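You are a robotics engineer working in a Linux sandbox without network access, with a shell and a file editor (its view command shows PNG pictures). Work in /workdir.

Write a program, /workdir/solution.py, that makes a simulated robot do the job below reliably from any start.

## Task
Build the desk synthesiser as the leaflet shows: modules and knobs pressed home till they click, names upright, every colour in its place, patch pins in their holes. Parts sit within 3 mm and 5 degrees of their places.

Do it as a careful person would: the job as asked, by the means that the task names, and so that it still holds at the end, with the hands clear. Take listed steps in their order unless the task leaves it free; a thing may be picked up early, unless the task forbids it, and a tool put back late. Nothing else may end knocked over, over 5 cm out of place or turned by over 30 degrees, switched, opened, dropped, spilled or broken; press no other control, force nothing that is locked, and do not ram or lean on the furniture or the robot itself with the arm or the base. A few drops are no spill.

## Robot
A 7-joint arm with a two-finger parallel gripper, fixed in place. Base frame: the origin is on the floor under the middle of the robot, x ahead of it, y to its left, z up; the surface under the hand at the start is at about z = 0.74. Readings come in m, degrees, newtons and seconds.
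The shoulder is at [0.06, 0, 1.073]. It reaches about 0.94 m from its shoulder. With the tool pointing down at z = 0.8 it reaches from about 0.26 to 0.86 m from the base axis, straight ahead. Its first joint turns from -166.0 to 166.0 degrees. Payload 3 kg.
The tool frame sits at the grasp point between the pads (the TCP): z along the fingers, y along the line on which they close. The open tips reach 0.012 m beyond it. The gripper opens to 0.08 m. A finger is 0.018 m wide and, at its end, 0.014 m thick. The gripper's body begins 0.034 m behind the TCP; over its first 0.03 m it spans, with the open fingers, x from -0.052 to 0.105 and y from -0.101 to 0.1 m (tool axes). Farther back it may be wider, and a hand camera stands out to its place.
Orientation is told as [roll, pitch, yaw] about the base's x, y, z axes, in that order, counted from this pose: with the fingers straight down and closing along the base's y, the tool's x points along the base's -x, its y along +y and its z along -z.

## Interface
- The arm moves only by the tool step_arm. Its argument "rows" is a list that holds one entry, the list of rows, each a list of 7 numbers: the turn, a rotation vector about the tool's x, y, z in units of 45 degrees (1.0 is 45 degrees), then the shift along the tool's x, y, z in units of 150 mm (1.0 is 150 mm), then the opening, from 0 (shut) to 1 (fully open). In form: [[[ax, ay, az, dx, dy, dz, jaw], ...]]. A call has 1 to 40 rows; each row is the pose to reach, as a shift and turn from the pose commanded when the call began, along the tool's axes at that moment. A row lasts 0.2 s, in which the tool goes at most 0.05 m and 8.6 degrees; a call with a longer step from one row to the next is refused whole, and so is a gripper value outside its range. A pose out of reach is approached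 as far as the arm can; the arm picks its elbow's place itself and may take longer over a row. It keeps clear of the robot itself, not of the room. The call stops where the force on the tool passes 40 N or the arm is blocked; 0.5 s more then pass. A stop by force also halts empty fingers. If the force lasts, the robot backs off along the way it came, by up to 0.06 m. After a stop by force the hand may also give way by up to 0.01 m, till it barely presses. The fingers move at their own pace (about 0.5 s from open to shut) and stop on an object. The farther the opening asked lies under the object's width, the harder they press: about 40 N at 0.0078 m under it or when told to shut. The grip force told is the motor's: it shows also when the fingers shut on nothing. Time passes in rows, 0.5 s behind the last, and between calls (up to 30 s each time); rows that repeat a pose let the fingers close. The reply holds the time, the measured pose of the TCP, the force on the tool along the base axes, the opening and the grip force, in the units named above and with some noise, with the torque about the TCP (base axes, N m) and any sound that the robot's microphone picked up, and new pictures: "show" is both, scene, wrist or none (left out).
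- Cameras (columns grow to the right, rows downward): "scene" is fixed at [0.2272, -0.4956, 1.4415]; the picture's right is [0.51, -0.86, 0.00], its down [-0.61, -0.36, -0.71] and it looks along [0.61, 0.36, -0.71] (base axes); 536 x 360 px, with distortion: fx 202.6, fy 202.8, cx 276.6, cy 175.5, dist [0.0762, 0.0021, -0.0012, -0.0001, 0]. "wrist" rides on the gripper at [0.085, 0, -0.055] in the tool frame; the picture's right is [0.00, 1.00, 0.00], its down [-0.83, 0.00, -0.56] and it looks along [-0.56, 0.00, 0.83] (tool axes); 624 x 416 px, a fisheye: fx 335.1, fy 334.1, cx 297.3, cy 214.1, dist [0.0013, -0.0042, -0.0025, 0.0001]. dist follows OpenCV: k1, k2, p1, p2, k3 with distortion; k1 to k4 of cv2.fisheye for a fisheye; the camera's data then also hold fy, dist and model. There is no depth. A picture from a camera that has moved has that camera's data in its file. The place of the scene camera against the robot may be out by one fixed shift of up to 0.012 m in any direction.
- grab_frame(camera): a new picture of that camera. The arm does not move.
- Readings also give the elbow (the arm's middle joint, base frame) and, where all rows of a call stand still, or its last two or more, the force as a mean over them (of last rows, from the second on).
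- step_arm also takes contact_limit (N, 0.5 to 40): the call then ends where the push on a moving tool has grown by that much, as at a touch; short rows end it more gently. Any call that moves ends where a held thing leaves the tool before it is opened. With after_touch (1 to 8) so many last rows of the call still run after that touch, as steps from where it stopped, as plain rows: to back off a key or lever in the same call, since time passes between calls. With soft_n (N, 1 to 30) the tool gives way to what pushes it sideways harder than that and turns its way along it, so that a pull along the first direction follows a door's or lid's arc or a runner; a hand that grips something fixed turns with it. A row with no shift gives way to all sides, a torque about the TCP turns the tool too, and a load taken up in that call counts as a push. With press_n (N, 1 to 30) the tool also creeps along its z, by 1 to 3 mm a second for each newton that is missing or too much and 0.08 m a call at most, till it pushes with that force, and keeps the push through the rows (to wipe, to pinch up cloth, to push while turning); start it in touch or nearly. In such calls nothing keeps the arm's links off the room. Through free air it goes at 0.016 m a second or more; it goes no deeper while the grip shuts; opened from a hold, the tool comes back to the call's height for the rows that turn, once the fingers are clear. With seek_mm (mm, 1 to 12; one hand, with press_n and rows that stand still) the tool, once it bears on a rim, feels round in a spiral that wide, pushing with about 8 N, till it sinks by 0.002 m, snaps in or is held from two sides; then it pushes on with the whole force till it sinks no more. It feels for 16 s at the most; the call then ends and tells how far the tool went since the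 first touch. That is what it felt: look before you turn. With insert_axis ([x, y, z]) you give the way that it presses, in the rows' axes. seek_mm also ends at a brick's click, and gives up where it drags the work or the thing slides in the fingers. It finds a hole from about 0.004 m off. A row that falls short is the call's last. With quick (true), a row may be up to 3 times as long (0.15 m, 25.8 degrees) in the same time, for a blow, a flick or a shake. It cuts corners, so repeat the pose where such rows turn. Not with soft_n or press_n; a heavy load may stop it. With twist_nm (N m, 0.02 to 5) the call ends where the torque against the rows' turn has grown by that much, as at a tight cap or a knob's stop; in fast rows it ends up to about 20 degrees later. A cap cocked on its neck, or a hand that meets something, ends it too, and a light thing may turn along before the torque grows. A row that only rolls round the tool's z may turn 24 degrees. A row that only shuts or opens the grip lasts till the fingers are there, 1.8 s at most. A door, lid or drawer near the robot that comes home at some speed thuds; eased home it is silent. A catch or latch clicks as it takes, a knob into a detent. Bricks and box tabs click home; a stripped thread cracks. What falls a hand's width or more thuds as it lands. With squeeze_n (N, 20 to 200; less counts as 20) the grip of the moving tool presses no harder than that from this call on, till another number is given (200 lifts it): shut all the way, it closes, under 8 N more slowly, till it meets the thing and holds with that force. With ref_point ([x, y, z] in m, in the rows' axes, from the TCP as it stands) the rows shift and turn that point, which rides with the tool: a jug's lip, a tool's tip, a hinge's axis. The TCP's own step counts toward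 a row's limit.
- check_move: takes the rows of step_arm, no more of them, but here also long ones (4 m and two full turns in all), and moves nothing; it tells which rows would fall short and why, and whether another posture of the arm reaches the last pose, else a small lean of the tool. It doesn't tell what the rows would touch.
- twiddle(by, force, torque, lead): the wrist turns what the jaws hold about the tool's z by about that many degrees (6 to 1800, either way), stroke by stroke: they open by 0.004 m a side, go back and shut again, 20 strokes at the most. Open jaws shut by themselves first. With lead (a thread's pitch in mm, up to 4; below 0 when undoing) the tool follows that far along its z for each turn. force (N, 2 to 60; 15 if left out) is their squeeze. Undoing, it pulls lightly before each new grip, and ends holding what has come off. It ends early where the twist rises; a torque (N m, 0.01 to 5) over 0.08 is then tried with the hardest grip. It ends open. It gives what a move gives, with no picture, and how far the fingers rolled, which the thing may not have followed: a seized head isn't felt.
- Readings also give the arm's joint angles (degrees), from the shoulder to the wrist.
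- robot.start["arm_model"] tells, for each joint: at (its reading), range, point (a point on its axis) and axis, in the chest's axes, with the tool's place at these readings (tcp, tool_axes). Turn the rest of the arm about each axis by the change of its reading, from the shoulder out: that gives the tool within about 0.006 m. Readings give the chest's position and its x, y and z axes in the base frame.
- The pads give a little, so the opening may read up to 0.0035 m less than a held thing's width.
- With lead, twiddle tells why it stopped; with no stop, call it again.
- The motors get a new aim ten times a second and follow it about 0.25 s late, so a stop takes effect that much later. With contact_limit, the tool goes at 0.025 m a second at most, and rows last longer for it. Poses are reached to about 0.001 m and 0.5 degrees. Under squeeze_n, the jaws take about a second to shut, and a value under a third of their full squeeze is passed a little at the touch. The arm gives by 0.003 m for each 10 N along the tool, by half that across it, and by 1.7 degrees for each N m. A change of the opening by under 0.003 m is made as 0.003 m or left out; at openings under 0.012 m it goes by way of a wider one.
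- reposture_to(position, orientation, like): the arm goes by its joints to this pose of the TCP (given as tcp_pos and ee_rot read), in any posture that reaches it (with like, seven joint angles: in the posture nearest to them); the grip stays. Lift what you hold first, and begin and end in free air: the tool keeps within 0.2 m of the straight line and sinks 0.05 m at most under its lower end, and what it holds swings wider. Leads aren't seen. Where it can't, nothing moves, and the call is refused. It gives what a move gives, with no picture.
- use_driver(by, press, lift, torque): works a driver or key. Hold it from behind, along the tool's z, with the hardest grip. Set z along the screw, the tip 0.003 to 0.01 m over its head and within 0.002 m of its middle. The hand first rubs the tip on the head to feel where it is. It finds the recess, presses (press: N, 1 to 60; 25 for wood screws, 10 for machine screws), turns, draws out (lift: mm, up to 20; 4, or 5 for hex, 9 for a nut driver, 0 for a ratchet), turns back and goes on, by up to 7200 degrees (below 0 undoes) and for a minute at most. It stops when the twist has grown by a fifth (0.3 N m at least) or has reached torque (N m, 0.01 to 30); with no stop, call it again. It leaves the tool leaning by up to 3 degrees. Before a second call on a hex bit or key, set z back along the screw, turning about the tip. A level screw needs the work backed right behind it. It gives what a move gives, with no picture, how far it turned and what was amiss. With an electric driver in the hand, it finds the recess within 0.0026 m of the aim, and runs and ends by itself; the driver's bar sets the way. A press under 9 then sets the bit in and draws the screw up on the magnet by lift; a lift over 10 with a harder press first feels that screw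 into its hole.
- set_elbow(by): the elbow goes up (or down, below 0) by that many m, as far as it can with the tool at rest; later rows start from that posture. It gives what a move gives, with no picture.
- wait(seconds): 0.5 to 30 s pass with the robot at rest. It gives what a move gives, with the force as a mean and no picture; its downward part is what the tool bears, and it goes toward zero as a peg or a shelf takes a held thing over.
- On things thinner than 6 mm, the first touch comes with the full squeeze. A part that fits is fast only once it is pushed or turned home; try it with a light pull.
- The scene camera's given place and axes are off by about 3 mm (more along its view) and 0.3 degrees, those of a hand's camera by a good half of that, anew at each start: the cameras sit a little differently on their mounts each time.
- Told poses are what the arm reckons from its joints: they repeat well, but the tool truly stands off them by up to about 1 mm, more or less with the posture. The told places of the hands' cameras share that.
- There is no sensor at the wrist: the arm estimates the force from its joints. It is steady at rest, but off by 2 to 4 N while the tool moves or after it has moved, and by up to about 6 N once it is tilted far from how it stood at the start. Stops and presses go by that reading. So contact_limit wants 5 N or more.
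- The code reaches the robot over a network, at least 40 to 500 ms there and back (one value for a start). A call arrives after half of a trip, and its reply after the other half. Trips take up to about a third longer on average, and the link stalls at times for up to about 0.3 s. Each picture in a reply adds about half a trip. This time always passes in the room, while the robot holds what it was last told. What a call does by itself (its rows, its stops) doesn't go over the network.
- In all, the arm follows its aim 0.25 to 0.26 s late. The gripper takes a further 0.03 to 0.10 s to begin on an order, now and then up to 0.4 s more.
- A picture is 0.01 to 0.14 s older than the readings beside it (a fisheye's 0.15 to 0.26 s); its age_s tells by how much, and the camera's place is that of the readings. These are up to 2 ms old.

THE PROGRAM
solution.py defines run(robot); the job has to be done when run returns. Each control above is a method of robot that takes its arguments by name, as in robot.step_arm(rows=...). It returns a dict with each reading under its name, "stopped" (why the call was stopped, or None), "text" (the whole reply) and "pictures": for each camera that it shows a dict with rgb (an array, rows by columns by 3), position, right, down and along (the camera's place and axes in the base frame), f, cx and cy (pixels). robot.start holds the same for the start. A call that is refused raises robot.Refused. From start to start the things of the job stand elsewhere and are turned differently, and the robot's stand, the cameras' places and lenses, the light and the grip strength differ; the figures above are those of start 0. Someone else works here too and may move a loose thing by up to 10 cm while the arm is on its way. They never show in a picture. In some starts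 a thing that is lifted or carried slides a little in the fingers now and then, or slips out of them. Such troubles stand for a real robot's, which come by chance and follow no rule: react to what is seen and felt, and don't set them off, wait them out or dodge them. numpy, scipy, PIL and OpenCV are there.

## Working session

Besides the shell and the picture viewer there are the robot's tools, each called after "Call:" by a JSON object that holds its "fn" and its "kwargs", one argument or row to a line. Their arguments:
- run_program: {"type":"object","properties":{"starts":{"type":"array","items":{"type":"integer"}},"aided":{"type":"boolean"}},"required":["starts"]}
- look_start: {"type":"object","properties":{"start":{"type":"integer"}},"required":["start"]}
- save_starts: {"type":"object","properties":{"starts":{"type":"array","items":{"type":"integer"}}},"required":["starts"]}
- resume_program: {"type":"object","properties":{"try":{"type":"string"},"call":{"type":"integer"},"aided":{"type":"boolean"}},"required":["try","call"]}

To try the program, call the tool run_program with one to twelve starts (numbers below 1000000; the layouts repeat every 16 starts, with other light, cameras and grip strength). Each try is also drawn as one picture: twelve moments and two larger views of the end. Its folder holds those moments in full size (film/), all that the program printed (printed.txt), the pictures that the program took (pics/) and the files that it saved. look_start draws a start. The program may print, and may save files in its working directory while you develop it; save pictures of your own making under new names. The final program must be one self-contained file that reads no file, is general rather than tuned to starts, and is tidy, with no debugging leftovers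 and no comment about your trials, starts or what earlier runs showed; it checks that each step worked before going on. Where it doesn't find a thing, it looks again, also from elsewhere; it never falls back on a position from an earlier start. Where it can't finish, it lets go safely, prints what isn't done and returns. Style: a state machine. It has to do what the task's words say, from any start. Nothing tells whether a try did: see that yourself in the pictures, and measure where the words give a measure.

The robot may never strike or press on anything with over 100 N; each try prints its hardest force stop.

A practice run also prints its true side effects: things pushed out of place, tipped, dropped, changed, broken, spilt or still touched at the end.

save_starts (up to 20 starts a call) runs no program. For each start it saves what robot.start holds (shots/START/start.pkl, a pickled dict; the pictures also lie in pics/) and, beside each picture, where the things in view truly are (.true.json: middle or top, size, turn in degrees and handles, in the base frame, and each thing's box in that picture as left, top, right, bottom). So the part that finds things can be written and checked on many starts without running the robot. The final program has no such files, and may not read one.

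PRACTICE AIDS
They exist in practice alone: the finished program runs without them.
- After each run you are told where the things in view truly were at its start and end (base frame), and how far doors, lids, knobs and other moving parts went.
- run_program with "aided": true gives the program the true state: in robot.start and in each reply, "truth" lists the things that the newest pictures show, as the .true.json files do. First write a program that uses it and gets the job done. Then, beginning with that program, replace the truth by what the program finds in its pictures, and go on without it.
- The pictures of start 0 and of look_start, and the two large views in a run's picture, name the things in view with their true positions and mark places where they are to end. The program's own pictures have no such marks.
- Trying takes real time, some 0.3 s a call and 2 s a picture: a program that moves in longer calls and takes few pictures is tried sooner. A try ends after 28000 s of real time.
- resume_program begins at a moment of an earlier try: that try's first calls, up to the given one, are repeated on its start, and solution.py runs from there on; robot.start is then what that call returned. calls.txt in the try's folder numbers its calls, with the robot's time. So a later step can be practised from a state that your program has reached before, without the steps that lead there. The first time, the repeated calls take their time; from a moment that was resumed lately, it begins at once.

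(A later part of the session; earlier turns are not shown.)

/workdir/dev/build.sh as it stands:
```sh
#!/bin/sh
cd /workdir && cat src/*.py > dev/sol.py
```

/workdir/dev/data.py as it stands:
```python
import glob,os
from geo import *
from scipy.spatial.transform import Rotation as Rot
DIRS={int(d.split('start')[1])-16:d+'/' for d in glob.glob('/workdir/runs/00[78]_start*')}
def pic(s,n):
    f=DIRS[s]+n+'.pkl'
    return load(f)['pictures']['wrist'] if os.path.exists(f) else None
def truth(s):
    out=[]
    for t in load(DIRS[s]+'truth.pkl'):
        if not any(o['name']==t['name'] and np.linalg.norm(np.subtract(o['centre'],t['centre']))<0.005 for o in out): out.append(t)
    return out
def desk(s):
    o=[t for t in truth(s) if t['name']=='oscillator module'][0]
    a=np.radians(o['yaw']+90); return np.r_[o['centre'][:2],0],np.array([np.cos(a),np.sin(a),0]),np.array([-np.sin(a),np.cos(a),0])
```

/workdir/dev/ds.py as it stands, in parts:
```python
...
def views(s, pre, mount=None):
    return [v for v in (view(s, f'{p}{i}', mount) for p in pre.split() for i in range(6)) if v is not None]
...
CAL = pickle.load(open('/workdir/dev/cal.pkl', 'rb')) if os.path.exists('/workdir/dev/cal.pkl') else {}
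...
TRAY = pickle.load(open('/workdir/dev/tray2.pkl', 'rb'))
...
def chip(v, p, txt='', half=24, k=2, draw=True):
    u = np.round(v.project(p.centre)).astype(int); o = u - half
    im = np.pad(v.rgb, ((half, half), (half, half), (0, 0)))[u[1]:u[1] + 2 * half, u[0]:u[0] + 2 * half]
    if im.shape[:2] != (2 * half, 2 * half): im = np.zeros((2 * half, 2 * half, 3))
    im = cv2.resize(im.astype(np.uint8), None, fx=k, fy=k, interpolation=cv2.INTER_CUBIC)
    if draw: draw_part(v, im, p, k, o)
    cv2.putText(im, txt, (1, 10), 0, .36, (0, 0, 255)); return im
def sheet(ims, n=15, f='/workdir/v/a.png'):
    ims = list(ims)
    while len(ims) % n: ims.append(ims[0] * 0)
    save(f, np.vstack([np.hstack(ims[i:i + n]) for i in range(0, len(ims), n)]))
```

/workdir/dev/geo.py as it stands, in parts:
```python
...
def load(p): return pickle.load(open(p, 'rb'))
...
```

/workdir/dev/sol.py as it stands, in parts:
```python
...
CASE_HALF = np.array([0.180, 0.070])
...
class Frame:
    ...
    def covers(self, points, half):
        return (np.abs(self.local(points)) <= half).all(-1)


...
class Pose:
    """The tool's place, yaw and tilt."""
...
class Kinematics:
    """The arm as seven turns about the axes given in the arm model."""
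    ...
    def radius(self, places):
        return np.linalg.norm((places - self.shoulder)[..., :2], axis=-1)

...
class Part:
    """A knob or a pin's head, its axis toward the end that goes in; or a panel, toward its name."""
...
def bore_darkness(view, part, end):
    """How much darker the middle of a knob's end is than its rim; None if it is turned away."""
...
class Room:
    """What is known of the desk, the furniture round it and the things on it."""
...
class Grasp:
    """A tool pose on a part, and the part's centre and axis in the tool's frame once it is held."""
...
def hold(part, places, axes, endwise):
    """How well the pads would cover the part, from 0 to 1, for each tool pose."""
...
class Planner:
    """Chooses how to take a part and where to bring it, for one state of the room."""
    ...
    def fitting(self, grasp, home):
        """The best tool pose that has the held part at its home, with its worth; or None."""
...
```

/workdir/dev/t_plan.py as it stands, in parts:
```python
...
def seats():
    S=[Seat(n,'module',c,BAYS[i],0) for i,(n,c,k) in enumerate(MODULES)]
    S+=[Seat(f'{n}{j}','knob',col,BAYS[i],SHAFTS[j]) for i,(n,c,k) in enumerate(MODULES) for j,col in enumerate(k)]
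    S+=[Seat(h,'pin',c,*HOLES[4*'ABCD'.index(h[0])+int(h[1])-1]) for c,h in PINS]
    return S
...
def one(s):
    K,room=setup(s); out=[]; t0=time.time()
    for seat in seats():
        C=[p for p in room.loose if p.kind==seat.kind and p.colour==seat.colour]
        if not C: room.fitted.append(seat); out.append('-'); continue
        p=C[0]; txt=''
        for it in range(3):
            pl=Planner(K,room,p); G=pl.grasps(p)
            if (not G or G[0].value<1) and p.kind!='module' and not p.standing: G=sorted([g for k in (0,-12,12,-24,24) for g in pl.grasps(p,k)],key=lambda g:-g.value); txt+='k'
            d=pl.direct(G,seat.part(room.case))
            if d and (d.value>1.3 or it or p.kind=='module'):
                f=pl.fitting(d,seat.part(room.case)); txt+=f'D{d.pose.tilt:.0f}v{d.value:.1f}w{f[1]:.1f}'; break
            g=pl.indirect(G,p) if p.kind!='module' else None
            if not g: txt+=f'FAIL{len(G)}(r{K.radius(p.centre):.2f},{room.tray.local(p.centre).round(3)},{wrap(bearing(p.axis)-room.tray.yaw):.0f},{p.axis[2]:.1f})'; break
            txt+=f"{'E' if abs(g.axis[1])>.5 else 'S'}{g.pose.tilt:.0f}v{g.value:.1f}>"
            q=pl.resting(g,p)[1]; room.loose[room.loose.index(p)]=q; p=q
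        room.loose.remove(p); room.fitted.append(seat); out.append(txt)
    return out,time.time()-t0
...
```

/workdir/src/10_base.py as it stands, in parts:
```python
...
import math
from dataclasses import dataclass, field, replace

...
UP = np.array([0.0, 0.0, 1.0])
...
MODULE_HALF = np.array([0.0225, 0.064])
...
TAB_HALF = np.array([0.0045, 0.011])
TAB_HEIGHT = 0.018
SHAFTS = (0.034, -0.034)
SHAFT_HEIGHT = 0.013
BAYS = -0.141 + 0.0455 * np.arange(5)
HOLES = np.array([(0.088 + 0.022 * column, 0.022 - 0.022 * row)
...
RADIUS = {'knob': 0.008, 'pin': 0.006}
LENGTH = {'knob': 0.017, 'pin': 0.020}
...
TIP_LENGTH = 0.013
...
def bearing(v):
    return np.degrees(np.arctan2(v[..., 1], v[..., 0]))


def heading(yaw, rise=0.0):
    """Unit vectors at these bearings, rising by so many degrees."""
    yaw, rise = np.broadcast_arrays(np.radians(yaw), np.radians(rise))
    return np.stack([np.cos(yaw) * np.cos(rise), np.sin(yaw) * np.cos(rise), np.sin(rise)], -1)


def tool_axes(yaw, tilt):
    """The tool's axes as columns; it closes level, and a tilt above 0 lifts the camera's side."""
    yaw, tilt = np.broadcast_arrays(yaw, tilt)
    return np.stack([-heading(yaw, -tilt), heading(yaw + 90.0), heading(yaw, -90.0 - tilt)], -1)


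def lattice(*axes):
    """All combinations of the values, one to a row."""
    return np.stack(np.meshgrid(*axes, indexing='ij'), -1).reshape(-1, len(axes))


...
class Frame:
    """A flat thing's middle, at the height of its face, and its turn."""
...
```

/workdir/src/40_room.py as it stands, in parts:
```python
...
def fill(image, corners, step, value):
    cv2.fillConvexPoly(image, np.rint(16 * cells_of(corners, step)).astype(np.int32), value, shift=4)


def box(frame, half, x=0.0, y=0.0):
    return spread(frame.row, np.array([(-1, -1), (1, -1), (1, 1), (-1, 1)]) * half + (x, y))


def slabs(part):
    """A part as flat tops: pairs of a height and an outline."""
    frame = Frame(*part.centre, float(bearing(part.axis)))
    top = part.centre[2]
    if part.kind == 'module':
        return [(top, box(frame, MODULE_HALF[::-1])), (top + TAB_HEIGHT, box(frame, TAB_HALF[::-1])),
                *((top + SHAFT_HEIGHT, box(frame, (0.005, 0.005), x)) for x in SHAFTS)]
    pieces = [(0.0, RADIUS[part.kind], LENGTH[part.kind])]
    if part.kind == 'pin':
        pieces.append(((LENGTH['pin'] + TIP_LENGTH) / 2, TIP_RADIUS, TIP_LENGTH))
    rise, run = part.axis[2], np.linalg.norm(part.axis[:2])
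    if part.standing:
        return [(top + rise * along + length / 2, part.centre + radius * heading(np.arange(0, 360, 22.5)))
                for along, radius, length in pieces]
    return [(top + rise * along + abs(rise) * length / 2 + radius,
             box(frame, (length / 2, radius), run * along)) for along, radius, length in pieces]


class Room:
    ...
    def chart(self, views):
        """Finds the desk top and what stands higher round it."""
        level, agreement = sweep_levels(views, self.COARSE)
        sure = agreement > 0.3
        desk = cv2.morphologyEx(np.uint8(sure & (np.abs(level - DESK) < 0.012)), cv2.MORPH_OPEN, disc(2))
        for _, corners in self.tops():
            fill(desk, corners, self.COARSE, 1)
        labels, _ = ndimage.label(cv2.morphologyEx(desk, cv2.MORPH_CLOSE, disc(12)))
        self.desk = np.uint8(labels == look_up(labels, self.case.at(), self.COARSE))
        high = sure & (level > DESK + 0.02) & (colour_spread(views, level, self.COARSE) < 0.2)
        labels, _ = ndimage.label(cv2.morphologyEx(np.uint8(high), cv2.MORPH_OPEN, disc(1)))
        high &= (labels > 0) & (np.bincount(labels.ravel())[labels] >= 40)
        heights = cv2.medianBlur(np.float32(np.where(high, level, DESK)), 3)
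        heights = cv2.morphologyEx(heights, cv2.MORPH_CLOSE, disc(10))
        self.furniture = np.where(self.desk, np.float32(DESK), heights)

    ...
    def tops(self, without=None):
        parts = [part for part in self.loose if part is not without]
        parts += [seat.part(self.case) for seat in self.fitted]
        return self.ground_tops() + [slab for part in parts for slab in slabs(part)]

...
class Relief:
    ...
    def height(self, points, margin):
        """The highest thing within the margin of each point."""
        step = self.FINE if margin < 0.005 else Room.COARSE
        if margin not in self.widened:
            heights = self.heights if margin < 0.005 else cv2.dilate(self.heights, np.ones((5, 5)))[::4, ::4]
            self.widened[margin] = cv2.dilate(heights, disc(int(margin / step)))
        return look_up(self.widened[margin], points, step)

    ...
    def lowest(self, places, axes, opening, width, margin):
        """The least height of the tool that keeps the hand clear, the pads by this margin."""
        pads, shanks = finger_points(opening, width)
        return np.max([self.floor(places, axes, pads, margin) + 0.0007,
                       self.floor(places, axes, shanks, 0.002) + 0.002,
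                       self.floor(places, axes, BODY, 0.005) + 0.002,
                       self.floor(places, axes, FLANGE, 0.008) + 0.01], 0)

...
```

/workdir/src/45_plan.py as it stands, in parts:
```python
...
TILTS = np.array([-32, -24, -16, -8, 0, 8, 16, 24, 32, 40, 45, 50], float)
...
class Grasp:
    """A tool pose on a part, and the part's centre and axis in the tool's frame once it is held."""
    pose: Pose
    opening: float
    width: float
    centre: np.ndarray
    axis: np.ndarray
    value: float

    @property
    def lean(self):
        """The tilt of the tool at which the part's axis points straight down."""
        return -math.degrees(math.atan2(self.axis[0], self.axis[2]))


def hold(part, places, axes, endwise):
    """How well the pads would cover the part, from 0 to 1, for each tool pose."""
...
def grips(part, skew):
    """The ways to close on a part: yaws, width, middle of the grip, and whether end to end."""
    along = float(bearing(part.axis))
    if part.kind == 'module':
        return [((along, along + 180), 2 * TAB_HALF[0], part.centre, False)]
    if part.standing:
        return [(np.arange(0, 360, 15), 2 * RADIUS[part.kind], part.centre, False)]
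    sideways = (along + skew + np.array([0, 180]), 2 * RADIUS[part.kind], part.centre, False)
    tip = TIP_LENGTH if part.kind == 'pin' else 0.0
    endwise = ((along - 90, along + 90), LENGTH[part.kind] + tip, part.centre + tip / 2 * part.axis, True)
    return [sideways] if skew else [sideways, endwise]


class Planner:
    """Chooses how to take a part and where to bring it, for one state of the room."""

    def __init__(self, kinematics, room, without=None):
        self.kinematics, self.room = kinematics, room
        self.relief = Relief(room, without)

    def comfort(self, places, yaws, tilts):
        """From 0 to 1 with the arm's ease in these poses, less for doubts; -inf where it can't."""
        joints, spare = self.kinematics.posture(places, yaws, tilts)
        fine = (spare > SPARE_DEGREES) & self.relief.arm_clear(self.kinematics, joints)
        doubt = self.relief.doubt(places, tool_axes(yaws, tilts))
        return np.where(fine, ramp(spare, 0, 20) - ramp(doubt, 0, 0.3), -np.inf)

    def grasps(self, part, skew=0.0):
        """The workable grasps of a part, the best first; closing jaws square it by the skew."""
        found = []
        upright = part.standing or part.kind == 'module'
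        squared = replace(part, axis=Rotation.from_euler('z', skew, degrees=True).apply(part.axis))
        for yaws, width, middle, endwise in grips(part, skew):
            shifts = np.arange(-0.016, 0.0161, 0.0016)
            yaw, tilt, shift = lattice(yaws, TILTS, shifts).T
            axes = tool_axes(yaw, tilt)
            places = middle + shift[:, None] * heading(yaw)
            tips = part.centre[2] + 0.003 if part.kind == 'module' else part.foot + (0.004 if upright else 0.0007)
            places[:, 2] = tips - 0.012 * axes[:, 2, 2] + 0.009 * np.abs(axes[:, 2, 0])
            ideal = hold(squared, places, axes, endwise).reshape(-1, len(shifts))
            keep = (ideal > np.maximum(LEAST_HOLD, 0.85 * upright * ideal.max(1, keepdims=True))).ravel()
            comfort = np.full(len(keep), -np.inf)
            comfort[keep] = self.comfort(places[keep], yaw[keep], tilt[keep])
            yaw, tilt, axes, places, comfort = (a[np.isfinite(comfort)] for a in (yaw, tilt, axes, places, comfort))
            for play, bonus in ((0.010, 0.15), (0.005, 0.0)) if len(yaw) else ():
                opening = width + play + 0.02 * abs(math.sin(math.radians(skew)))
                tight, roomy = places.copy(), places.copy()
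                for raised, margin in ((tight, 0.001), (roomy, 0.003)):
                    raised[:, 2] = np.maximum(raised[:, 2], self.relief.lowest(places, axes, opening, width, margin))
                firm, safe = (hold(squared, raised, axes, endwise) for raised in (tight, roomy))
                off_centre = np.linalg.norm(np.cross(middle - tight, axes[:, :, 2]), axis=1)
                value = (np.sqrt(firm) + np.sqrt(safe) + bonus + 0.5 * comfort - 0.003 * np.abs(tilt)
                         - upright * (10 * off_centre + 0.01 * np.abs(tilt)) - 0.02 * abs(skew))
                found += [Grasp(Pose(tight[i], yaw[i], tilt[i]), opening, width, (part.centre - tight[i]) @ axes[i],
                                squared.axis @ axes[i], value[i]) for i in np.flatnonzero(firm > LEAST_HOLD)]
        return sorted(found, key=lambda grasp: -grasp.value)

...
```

```bash
cd /workdir && python3 - <<'E'
p='src/40_room.py'; s=open(p).read()
s=s.replace('''        return [(top, box(frame, MODULE_HALF[::-1])), (top + TAB_HEIGHT, box(frame, TAB_HALF[::-1])),
                *((top + SHAFT_HEIGHT, box(frame, (0.005, 0.005), x)) for x in SHAFTS)]''','''        return [(top, box(frame, MODULE_HALF[::-1])), (top + TAB_HEIGHT, box(frame, TAB_HALF[::-1]))]''')
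s=s.replace('''        for _, corners in self.tops():
            fill(desk, corners, self.COARSE, 1)
''','''        for _, corners in self.tops():
            fill(desk, corners, self.COARSE, 1)
        for part in self.loose:
            if part.kind == 'module':
                fill(desk, box(part.frame, MODULE_HALF[::-1] + 0.05), self.COARSE, 1)
''')
s=s.replace('''    frame = Frame(*part.centre, float(bearing(part.axis)))
    top = part.centre[2]
''','''    frame, top = part.frame, part.centre[2]
''')
open(p,'w').write(s)
p='src/35_parts.py'; s=open(p).read()
s=s.replace('''    @property
    def standing(self):''','''    @property
    def frame(self):
        """The frame at the centre that has its x along the axis."""
        return Frame(*self.centre, float(bearing(self.axis)))

    @property
    def standing(self):''')
open(p,'w').write(s)
p='src/10_base.py'; s=open(p).read()
s=s.replace('SHAFT_HEIGHT = 0.013\n','SHAFT_HEIGHT = 0.012\n').replace('dataclass, field, replace','dataclass, replace')
open(p,'w').write(s)

p='src/45_plan.py'; s=open(p).read()
old=s[s.index("    sideways = (along"):s.index("class Planner:")]
new='''    tip = TIP_LENGTH if part.kind == 'pin' else 0.0
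    yaws = along + skew + np.array([0.0, 180.0])
    return [(yaws, 2 * RADIUS[part.kind], part.centre, False),
            (yaws + 90.0, LENGTH[part.kind] + tip, part.centre + tip / 2 * part.axis, True)]


'''
s=s.replace(old,new)
s=s.replace('''        squared = replace(part, axis=Rotation.from_euler('z', skew, degrees=True).apply(part.axis))
        for yaws, width, middle, endwise in grips(part, skew):
''','''        for yaws, width, middle, endwise in grips(part, skew):
            squared = replace(part, axis=Rotation.from_euler('z', 0 if endwise else skew, degrees=True).apply(part.axis))
''')
s=s.replace("opening = width + play + 0.02 * abs(math.sin(math.radians(skew)))","opening = width + play + (0.0 if endwise else 0.00035 * abs(skew))")
s+='''
    def rolling(self, part):
        """A pose of the shut fingertips on a lying part, and the shift that rolls it into the open."""
        along, crown = float(bearing(part.axis)), part.centre + RADIUS[part.kind] * UP
        way, yaws, tilts, behind = lattice((-90.0, 90.0), (along, along + 180.0), TILTS[np.abs(TILTS) < 35],
                                           np.arange(0.004, 0.0201, 0.002)).T
        sides, axes = heading(along + way), tool_axes(yaws, tilts)
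        steps = np.arange(0.0, 0.04, 0.002)
        ahead = part.centre + (RADIUS[part.kind] + steps)[:, None] * sides[:, None]
        open_way = np.cumprod(self.relief.height(ahead, 0.004) < part.foot + 0.005, 1).sum(1) * 0.002
        rolled = np.minimum(behind - 0.002, open_way)
        edges = 0.012 * axes[:, :, 2] - 0.009 * np.sign(axes[:, 2, :1].round(3)) * axes[:, :, 0]
        places, shifts = crown + (0.014 - behind)[:, None] * sides - edges, 2 * rolled[:, None] * sides
        clear = np.all([self.relief.lowest(places + share * shifts, axes, 0.0, 0.0, 0.001) < places[:, 2]
                        for share in (0.0, 0.5, 1.0)], 0)
        worth = 100 * rolled + 50 * open_way + 0.5 * self.comfort(places, yaws, tilts) - 0.01 * np.abs(tilts)
        worth[~clear | (rolled < 0.002)] = -np.inf
        best = worth.argmax()
        return (Pose(places[best], yaws[best], tilts[best]), shifts[best]) if np.isfinite(worth[best]) else None
'''
open(p,'w').write(s)
p='dev/t_plan.py'; s=open(p).read()
s=s.replace("for it in range(3):","for it in range(6):")
s=s.replace("            if not g: txt+=","""            if (not g or g.value<.8) and p.kind!='module' and not p.standing:
                r=pl.rolling(p)
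                if r: p.centre=p.centre+r[1]/2; txt+=f'R{r[0].tilt:.0f}/{np.linalg.norm(r[1])*500:.0f}>'; continue
            if not g: txt+=""")
s=s.replace("d.value>1.3 or it or","d.value>1.3 or 'v' in txt or")
open(p,'w').write(s)
E
cd dev && sh build.sh && python3 t_plan.py | sed 's/D50v1.8w1.0/D/g; s/S0v2.6/S/g'
```

```text
0 12 M K D-8v2.4w1.0 P S>D E-16v1.9>D S-8v2.6>D45v1.8w0.8 - E-16v1.8>D50v1.7w0.8 E-16v2.0>D45v1.8w0.9
1 14 M D-8v2.3w1.0 K D-8v2.2w1.0 P S>D45v1.8w1.0 E-8v2.1>D45v1.8w1.0 S>D S24v2.0>D50v1.7w1.0 S>D45v1.8w0.9 -
2 23 M K P D45v1.9w1.0 E0v1.6>D S-8v2.3>D50v1.8w0.4 kS-16v2.0>D50v1.7w0.4 S0v1.7>D50v1.7w0.8 S>S>S>S>S>S>
3 12 M K D-8v2.4w1.0 P E-8v1.9>D50v1.7w1.0 - S>D S0v2.3>D D0v2.6w1.0 S16v2.2>D
4 12 M K P D45v1.7w1.0 - S0v2.4>D50v1.8w0.8 E0v2.2>D-32v1.9w0.9 S-24v2.3>D50v1.7w1.0 E-16v1.4>D50v1.7w1.0
5 15 M K D-24v2.0w1.0 S16v2.5>D45v2.2w1.0 P S>D E-8v2.0>D kE0v1.6>D S>D45v1.8w1.0 D-32v1.9w0.8 D
6 12 M K D16v1.5w1.0 P E0v2.1>D S-8v2.3>D E0v2.2>D50v1.7w0.7 kE0v1.3>D50v1.7w0.9 S>D45v1.8w0.9 -
7 8 M K D0v1.9w1.0 S>D45v2.2w1.0 D-8v2.3w1.0 P E-16v1.9>D - D-32v2.2w0.8 - D0v2.6w1.0 D-32v1.8w0.9
8 10 M K D-8v2.3w1.0 D16v2.1w1.0 P D-32v1.6w1.0 S>D E0v1.2>D50v1.7w0.7 S>D50v1.7w0.7 D0v2.6w1.0 D-32v1.8w0.9
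9 9 M K D-8v2.2w1.0 P kE32v1.2>D50v1.7w1.0 D0v2.6w1.0 S-24v2.4>D S>D D50v1.7w0.8 -
10 13 M K P S0v1.4>D S>D S>D50v1.8w0.7 D-32v1.9w0.9 D0v2.6w1.0 S>D45v1.6w0.6
11 11 M K D0v1.5w1.0 P kR-16/16>S0v2.2>D50v1.7w1.0 S>D E0v2.0>D E0v1.7>D D45v1.7w0.6 S0v2.3>D
12 12 M D-16v2.2w1.0 K P S>D S-32v2.2>D D0v2.6w1.0 kD-32v1.5w0.9 E16v1.0>D45v1.8w0.9 S-16v1.3>D50v1.7w0.9
13 13 M K kS32v1.8>D45v2.2w1.0 P kS40v1.5>D50v1.6w1.0 S-8v2.6>D D0v2.6w1.0 S>D S-24v1.7>D45v1.8w0.9 S>D45v1.8w1.0
14 11 M K D40v1.5w1.0 P E-32v1.9>D50v1.7w1.0 S-16v2.6>D S>D50v1.7w0.4 E40v1.6>D45v1.8w0.7 D-32v1.9w0.7 E0v2.1>D45v1.8w0.7
15 13 M K D-8v2.3w1.0 P S>D - kE0v0.9>D S>D50v1.8w0.9 S24v2.1>D-32v1.9w0.8 S40v2.0>D
```

```bash
cd /workdir/dev && cat > t_f5.py <<'E'
from t_plan import *
def one(s):
    K=Kinematics(pickle.load(open(f'../shots/{s}/start.pkl','rb'))); room=Room(); room.case=Frame(*CAL[s][1]); room.tray=Frame(*TRAY[s]); S=seats(); out=[]
    for k in range(14,20):
        room.fitted=S[:k]; pl=Planner(K,room); home=S[k].part(room.case); txt=''
        for tilt,turn in ((50,180),(45,180),(-32,0)):
            p=Part('pin','red',np.array([.6,.1,.746]),heading(0.)); ax=tool_axes(turn,tilt)
            best=None
            for sh in np.arange(-.016,.0161,.0016):
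                pc=p.centre+sh*heading(turn); pc[2]=.7407-.012*ax[2,2]+.009*abs(ax[2,0])
                h=hold(p,pc[None],ax[None],False)[0]
                if h<.3: continue
                f=pl.fitting(Grasp(Pose(pc,turn,tilt),.022,.012,(p.centre-pc)@ax,p.axis@ax,0),home)
                if f: best=max(best or (0,0),(round(h+f[1],2),round(h,1)))
            txt+=f'{best[0]:.1f}' if best else '---'; txt+='/'
        out.append(S[k].name+' '+txt)
    return f'{s} r{K.radius(room.case.at(.12,0)):.2f} '+' '.join(out)
print('\n'.join(Pool(2).map(one,range(16))))
E
python3 t_f5.py
```

```text
0 r0.42 A1 1.4/1.4/---/ C2 1.4/1.4/---/ B3 1.2/1.2/---/ D4 1.4/1.4/---/ D1 1.3/1.2/---/ A4 1.3/1.3/---/
1 r0.67 A1 1.4/1.4/---/ C2 1.4/1.4/---/ B3 1.4/1.4/---/ D4 1.3/1.3/---/ D1 1.3/1.4/---/ A4 1.3/1.3/---/
2 r0.38 A1 1.4/1.4/---/ C2 1.4/1.4/---/ B3 1.1/1.0/---/ D4 1.2/1.1/---/ D1 1.3/1.2/---/ A4 ---/---/---/
3 r0.58 A1 1.4/1.4/---/ C2 1.4/1.4/---/ B3 1.4/1.4/---/ D4 1.4/1.4/---/ D1 1.2/1.2/---/ A4 1.4/1.4/---/
4 r0.59 A1 1.4/1.4/---/ C2 1.4/1.4/---/ B3 1.2/1.1/---/ D4 1.4/1.3/---/ D1 1.3/1.3/---/ A4 1.3/1.3/---/
5 r0.65 A1 1.4/1.4/---/ C2 1.4/1.4/---/ B3 1.4/1.4/---/ D4 1.4/1.4/---/ D1 1.1/0.9/---/ A4 1.4/1.4/---/
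6 r0.52 A1 1.4/1.4/---/ C2 1.4/1.4/---/ B3 1.1/1.0/---/ D4 1.3/1.3/---/ D1 1.3/1.4/---/ A4 1.2/1.2/---/
7 r0.62 A1 1.4/1.4/---/ C2 1.4/1.4/---/ B3 1.4/1.4/---/ D4 1.3/1.2/---/ D1 0.9/---/---/ A4 1.4/1.4/---/
8 r0.49 A1 1.4/1.4/---/ C2 1.4/1.4/---/ B3 1.1/1.0/---/ D4 1.3/1.2/---/ D1 1.3/1.3/---/ A4 1.2/1.1/---/
9 r0.75 A1 1.4/1.3/---/ C2 1.4/1.4/---/ B3 1.4/1.4/---/ D4 1.4/1.4/---/ D1 1.2/1.1/---/ A4 1.4/1.4/---/
10 r0.52 A1 1.4/1.4/---/ C2 1.4/1.4/---/ B3 1.1/1.0/---/ D4 1.3/1.3/---/ D1 1.3/1.3/---/ A4 1.0/---/---/
11 r0.75 A1 1.4/1.4/---/ C2 1.4/1.4/---/ B3 1.4/1.4/---/ D4 1.4/1.4/---/ D1 1.1/1.0/---/ A4 1.4/1.4/---/
12 r0.63 A1 1.4/1.4/---/ C2 1.4/1.4/---/ B3 1.3/1.2/---/ D4 1.4/1.4/---/ D1 1.3/1.4/---/ A4 1.2/1.1/---/
13 r0.65 A1 1.4/1.4/---/ C2 1.4/1.4/---/ B3 1.4/1.4/---/ D4 1.4/1.3/---/ D1 1.3/1.4/---/ A4 1.4/1.4/---/
14 r0.47 A1 1.4/1.4/---/ C2 1.4/1.4/---/ B3 1.0/0.8/---/ D4 1.3/1.2/---/ D1 1.3/1.2/---/ A4 1.1/1.1/---/
15 r0.63 A1 1.4/1.4/---/ C2 1.4/1.4/---/ B3 1.4/1.4/---/ D4 1.3/1.3/---/ D1 1.3/1.3/---/ A4 1.4/1.3/---/
```

```bash
cd /workdir/dev && cat > t_bore.py <<'E'
from ds import *
PARTS=pickle.load(open('parts.pkl','rb')); R=[]
for s in range(16):
    V={v.name:v for v in views(s,'sur',CAL[s][0])}; case=Frame(*CAL[s][1])
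    for p in PARTS[s][0]:
        if p.kind=='knob' and p.standing and p.quality>{'cream':.5,'black':.5}.get(p.colour,.6) and not case.covers(p.centre,CASE_HALF):
            d=[bore_darkness(V[n],p,np.sign(p.axis[2])) for n in p.W]; d=[x for x in d if x is not None]
            if d: R.append((np.mean(d),chip(V[p.W[0]],p,f'{s} {np.mean(d):.2f}',half=18,k=3,draw=False),p.colour))
R.sort(key=lambda r:-r[0]); print([(round(r[0],2),r[2][0]) for r in R[:22]],R[-1][0],len(R))
sheet([r[1] for r in R[:24]],12)
E
python3 t_bore.py; ls ../runs/007_start16 ../runs/007_start16/pics | head -60; cat ../runs/007_start16/pics/*1_wrist.json | head -30; df -h /workdir | tail -1; cat lib0.py | head -70
```

```text
[(np.float64(0.75), 'c'), (np.float64(0.74), 'c'), (np.float64(0.11), 'r'), (np.float64(0.02), 'b'), (np.float64(0.02), 'b'), (np.float64(0.02), 'r'), (np.float64(0.02), 'r'), (np.float64(0.02), 'r'), (np.float64(0.02), 'r'), (np.float64(0.01), 'r'), (np.float64(0.01), 'c'), (np.float64(0.01), 'r'), (np.float64(0.01), 'r'), (np.float64(0.01), 'b'), (np.float64(0.01), 'c'), (np.float64(0.01), 'c'), (np.float64(0.01), 'r'), (np.float64(0.01), 'r'), (np.float64(0.01), 'r'), (np.float64(0.01), 'r'), (np.float64(0.01), 'c'), (np.float64(0.01), 'c')] -0.05088686943054199 109
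../runs/007_start16:
cal0.pkl
cal1.pkl
cal2.pkl
cal3.pkl
calls.txt
film
film.png
leaf.pkl
mod0.pkl
mod1.pkl
over0.pkl
over1.pkl
over2.pkl
over3.pkl
pics
printed.txt
solution.py
sur0.pkl
sur1.pkl
sur2.pkl
sur3.pkl
sur4.pkl
sur5.pkl
truth.pkl

../runs/007_start16/pics:
000_scene.json
000_scene.png
000_wrist.json
000_wrist.png
002_wrist.json
002_wrist.png
005_wrist.json
005_wrist.png
007_wrist.json
007_wrist.png
010_wrist.json
010_wrist.png
012_wrist.json
012_wrist.png
015_wrist.json
015_wrist.png
017_wrist.json
017_wrist.png
020_wrist.json
020_wrist.png
022_wrist.json
022_wrist.png
025_wrist.json
025_wrist.png
027_wrist.json
027_wrist.png
030_wrist.json
030_wrist.png
033_wrist.json
033_wrist.png
036_wrist.json
036_wrist.png
038_wrist.json
{"position": [0.707, 0.0284, 0.9108], "right": [-0.752, 0.6591, 0.0014], "down": [0.5463, 0.6221, 0.5608], "along": [0.3688, 0.4226, -0.828], "f": 335.1, "cx": 297.3, "cy": 214.1, "fy": 334.1, "dist": [0.0013, -0.0042, -0.0025, 0.0001], "model": "fisheye", "age_s": 0.151}/dev/vda        252G  2.0G   80G   3% /
import numpy as np, cv2, pickle, math
from scipy.spatial.transform import Rotation as Rot
R0 = np.diag([-1., 1., -1.])
def rot_of(rpy): return Rot.from_euler('xyz', rpy, degrees=True).as_matrix() @ R0
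def rpy_of(R): return Rot.from_matrix(R @ R0).as_euler('xyz', degrees=True)
def Rz(a): return Rot.from_euler('z', a, degrees=True).as_matrix()
def Ry(a): return Rot.from_euler('y', a, degrees=True).as_matrix()
def Rx(a): return Rot.from_euler('x', a, degrees=True).as_matrix()
def tool(yaw, tilt=0): return Rz(yaw) @ Ry(tilt) @ R0
CAM = np.array([0.085, 0, -0.055]); ALONG = np.array([-0.562, 0, 0.827])
class Arm:
    def __init__(s, robot):
        s.r = robot; s.last = robot.start; s.sync(); s.jaw = min(1., s.last['grip_width'] / 0.08); s.n = 0
    def sync(s):
        s.p = np.array(s.last['tcp_pos'], float); s.R = rot_of(s.last['ee_rot'])
    def rows(s, path, jaw, step=0.045, turn=8.):
        out = []; p, R = s.p, s.R
        for (q, S) in path:
            rv = Rot.from_matrix(R.T @ S).as_rotvec()
            n = max(1, int(math.ceil(max(np.linalg.norm(q - p) / step, np.degrees(np.linalg.norm(rv)) / turn))))
            for i in range(1, n + 1):
                out.append((p + (q - p) * i / n, R @ Rot.from_rotvec(rv * i / n).as_matrix()))
            p, R = q, S
        return out
    def enc(s, poses, jaw):
        return [[list(map(float, np.r_[Rot.from_matrix(s.R.T @ S).as_rotvec() / (np.pi / 4), s.R.T @ (q - s.p) / 0.15, jaw])) for q, S in poses]]
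    def go(s, p=None, R=None, jaw=None, step=0.045, turn=8., show='none', hold=0, **kw):
        p = s.p if p is None else np.array(p, float); R = s.R if R is None else R
        if jaw is not None: s.jaw = jaw
        poses = s.rows([(p, R)], s.jaw, step, turn) + [(p, R)] * hold
        while poses:
            part, poses = poses[:40], poses[40:]
            s.last = s.r.step_arm(rows=s.enc(part, s.jaw), show='none' if poses else show, **kw)
            s.p, s.R = part[-1]
            if s.last['stopped'] or 'out of reach' in s.last['text']:
                s.sync(); break
        return s.last
    def shot(s, name, cam='wrist'):
        r = s.r.grab_frame(camera=cam)
        pickle.dump({k: v for k, v in r.items()}, open(f'{name}.pkl', 'wb'))
        return r
    def look(s, target, yaw, tilt, dist):
        R = tool(yaw, tilt)
        p = np.array(target) - R @ ALONG * dist - R @ CAM
        return s.go(p, R, hold=2)
def brief(r):
    return {k: r.get(k) for k in ('clock', 'tcp_pos', 'ee_rot', 'wrist_force', 'grip_width', 'finger_force', 'joint angles', 'stopped')}

def snap(a, name):
    pickle.dump({k: v for k, v in a.last.items()}, open(f'{name}.pkl', 'wb'))
def look(a, name, target, yaw, tilt, dist):
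    R = tool(yaw, tilt)
    a.go(np.array(target) - R @ ALONG * dist - R @ CAM, R, hold=2, show='wrist')
    snap(a, name)
def say(a, tag=''):
    r = a.last
    extra = [l for l in r['text'].split('\n') if l.split(':')[0] not in ('clock','tcp_pos','ee_rot','wrist_force','moment','grip_width','finger_force','joint angles','elbow','chest position','chest axes','mean force',"joints allow a turn about the tool's z of")]
    print(tag, r['clock'], r['tcp_pos'], r['ee_rot'], 'F', r['wrist_force'], 'w', r['grip_width'], r['finger_force'], r['stopped'], extra)
def unit(v): return v/np.linalg.norm(v,axis=-1,keepdims=True)
class Kinematics:
    """The arm as seven turns about the axes given in the arm model."""

    def __init__(self, start):
        m = start['arm_model']
        origin, axes = np.array(start['chest position']), np.array(start['chest axes']).T
        self.zero = np.radians(m['at'])
        self.limits = np.radians(m['range'])
        self.points = origin + np.array(m['point']) @ axes.T
        self.axes = unit(np.array(m['axis']) @ axes.T)
        self.tcp = origin + axes @ np.array(m['tcp'])
```

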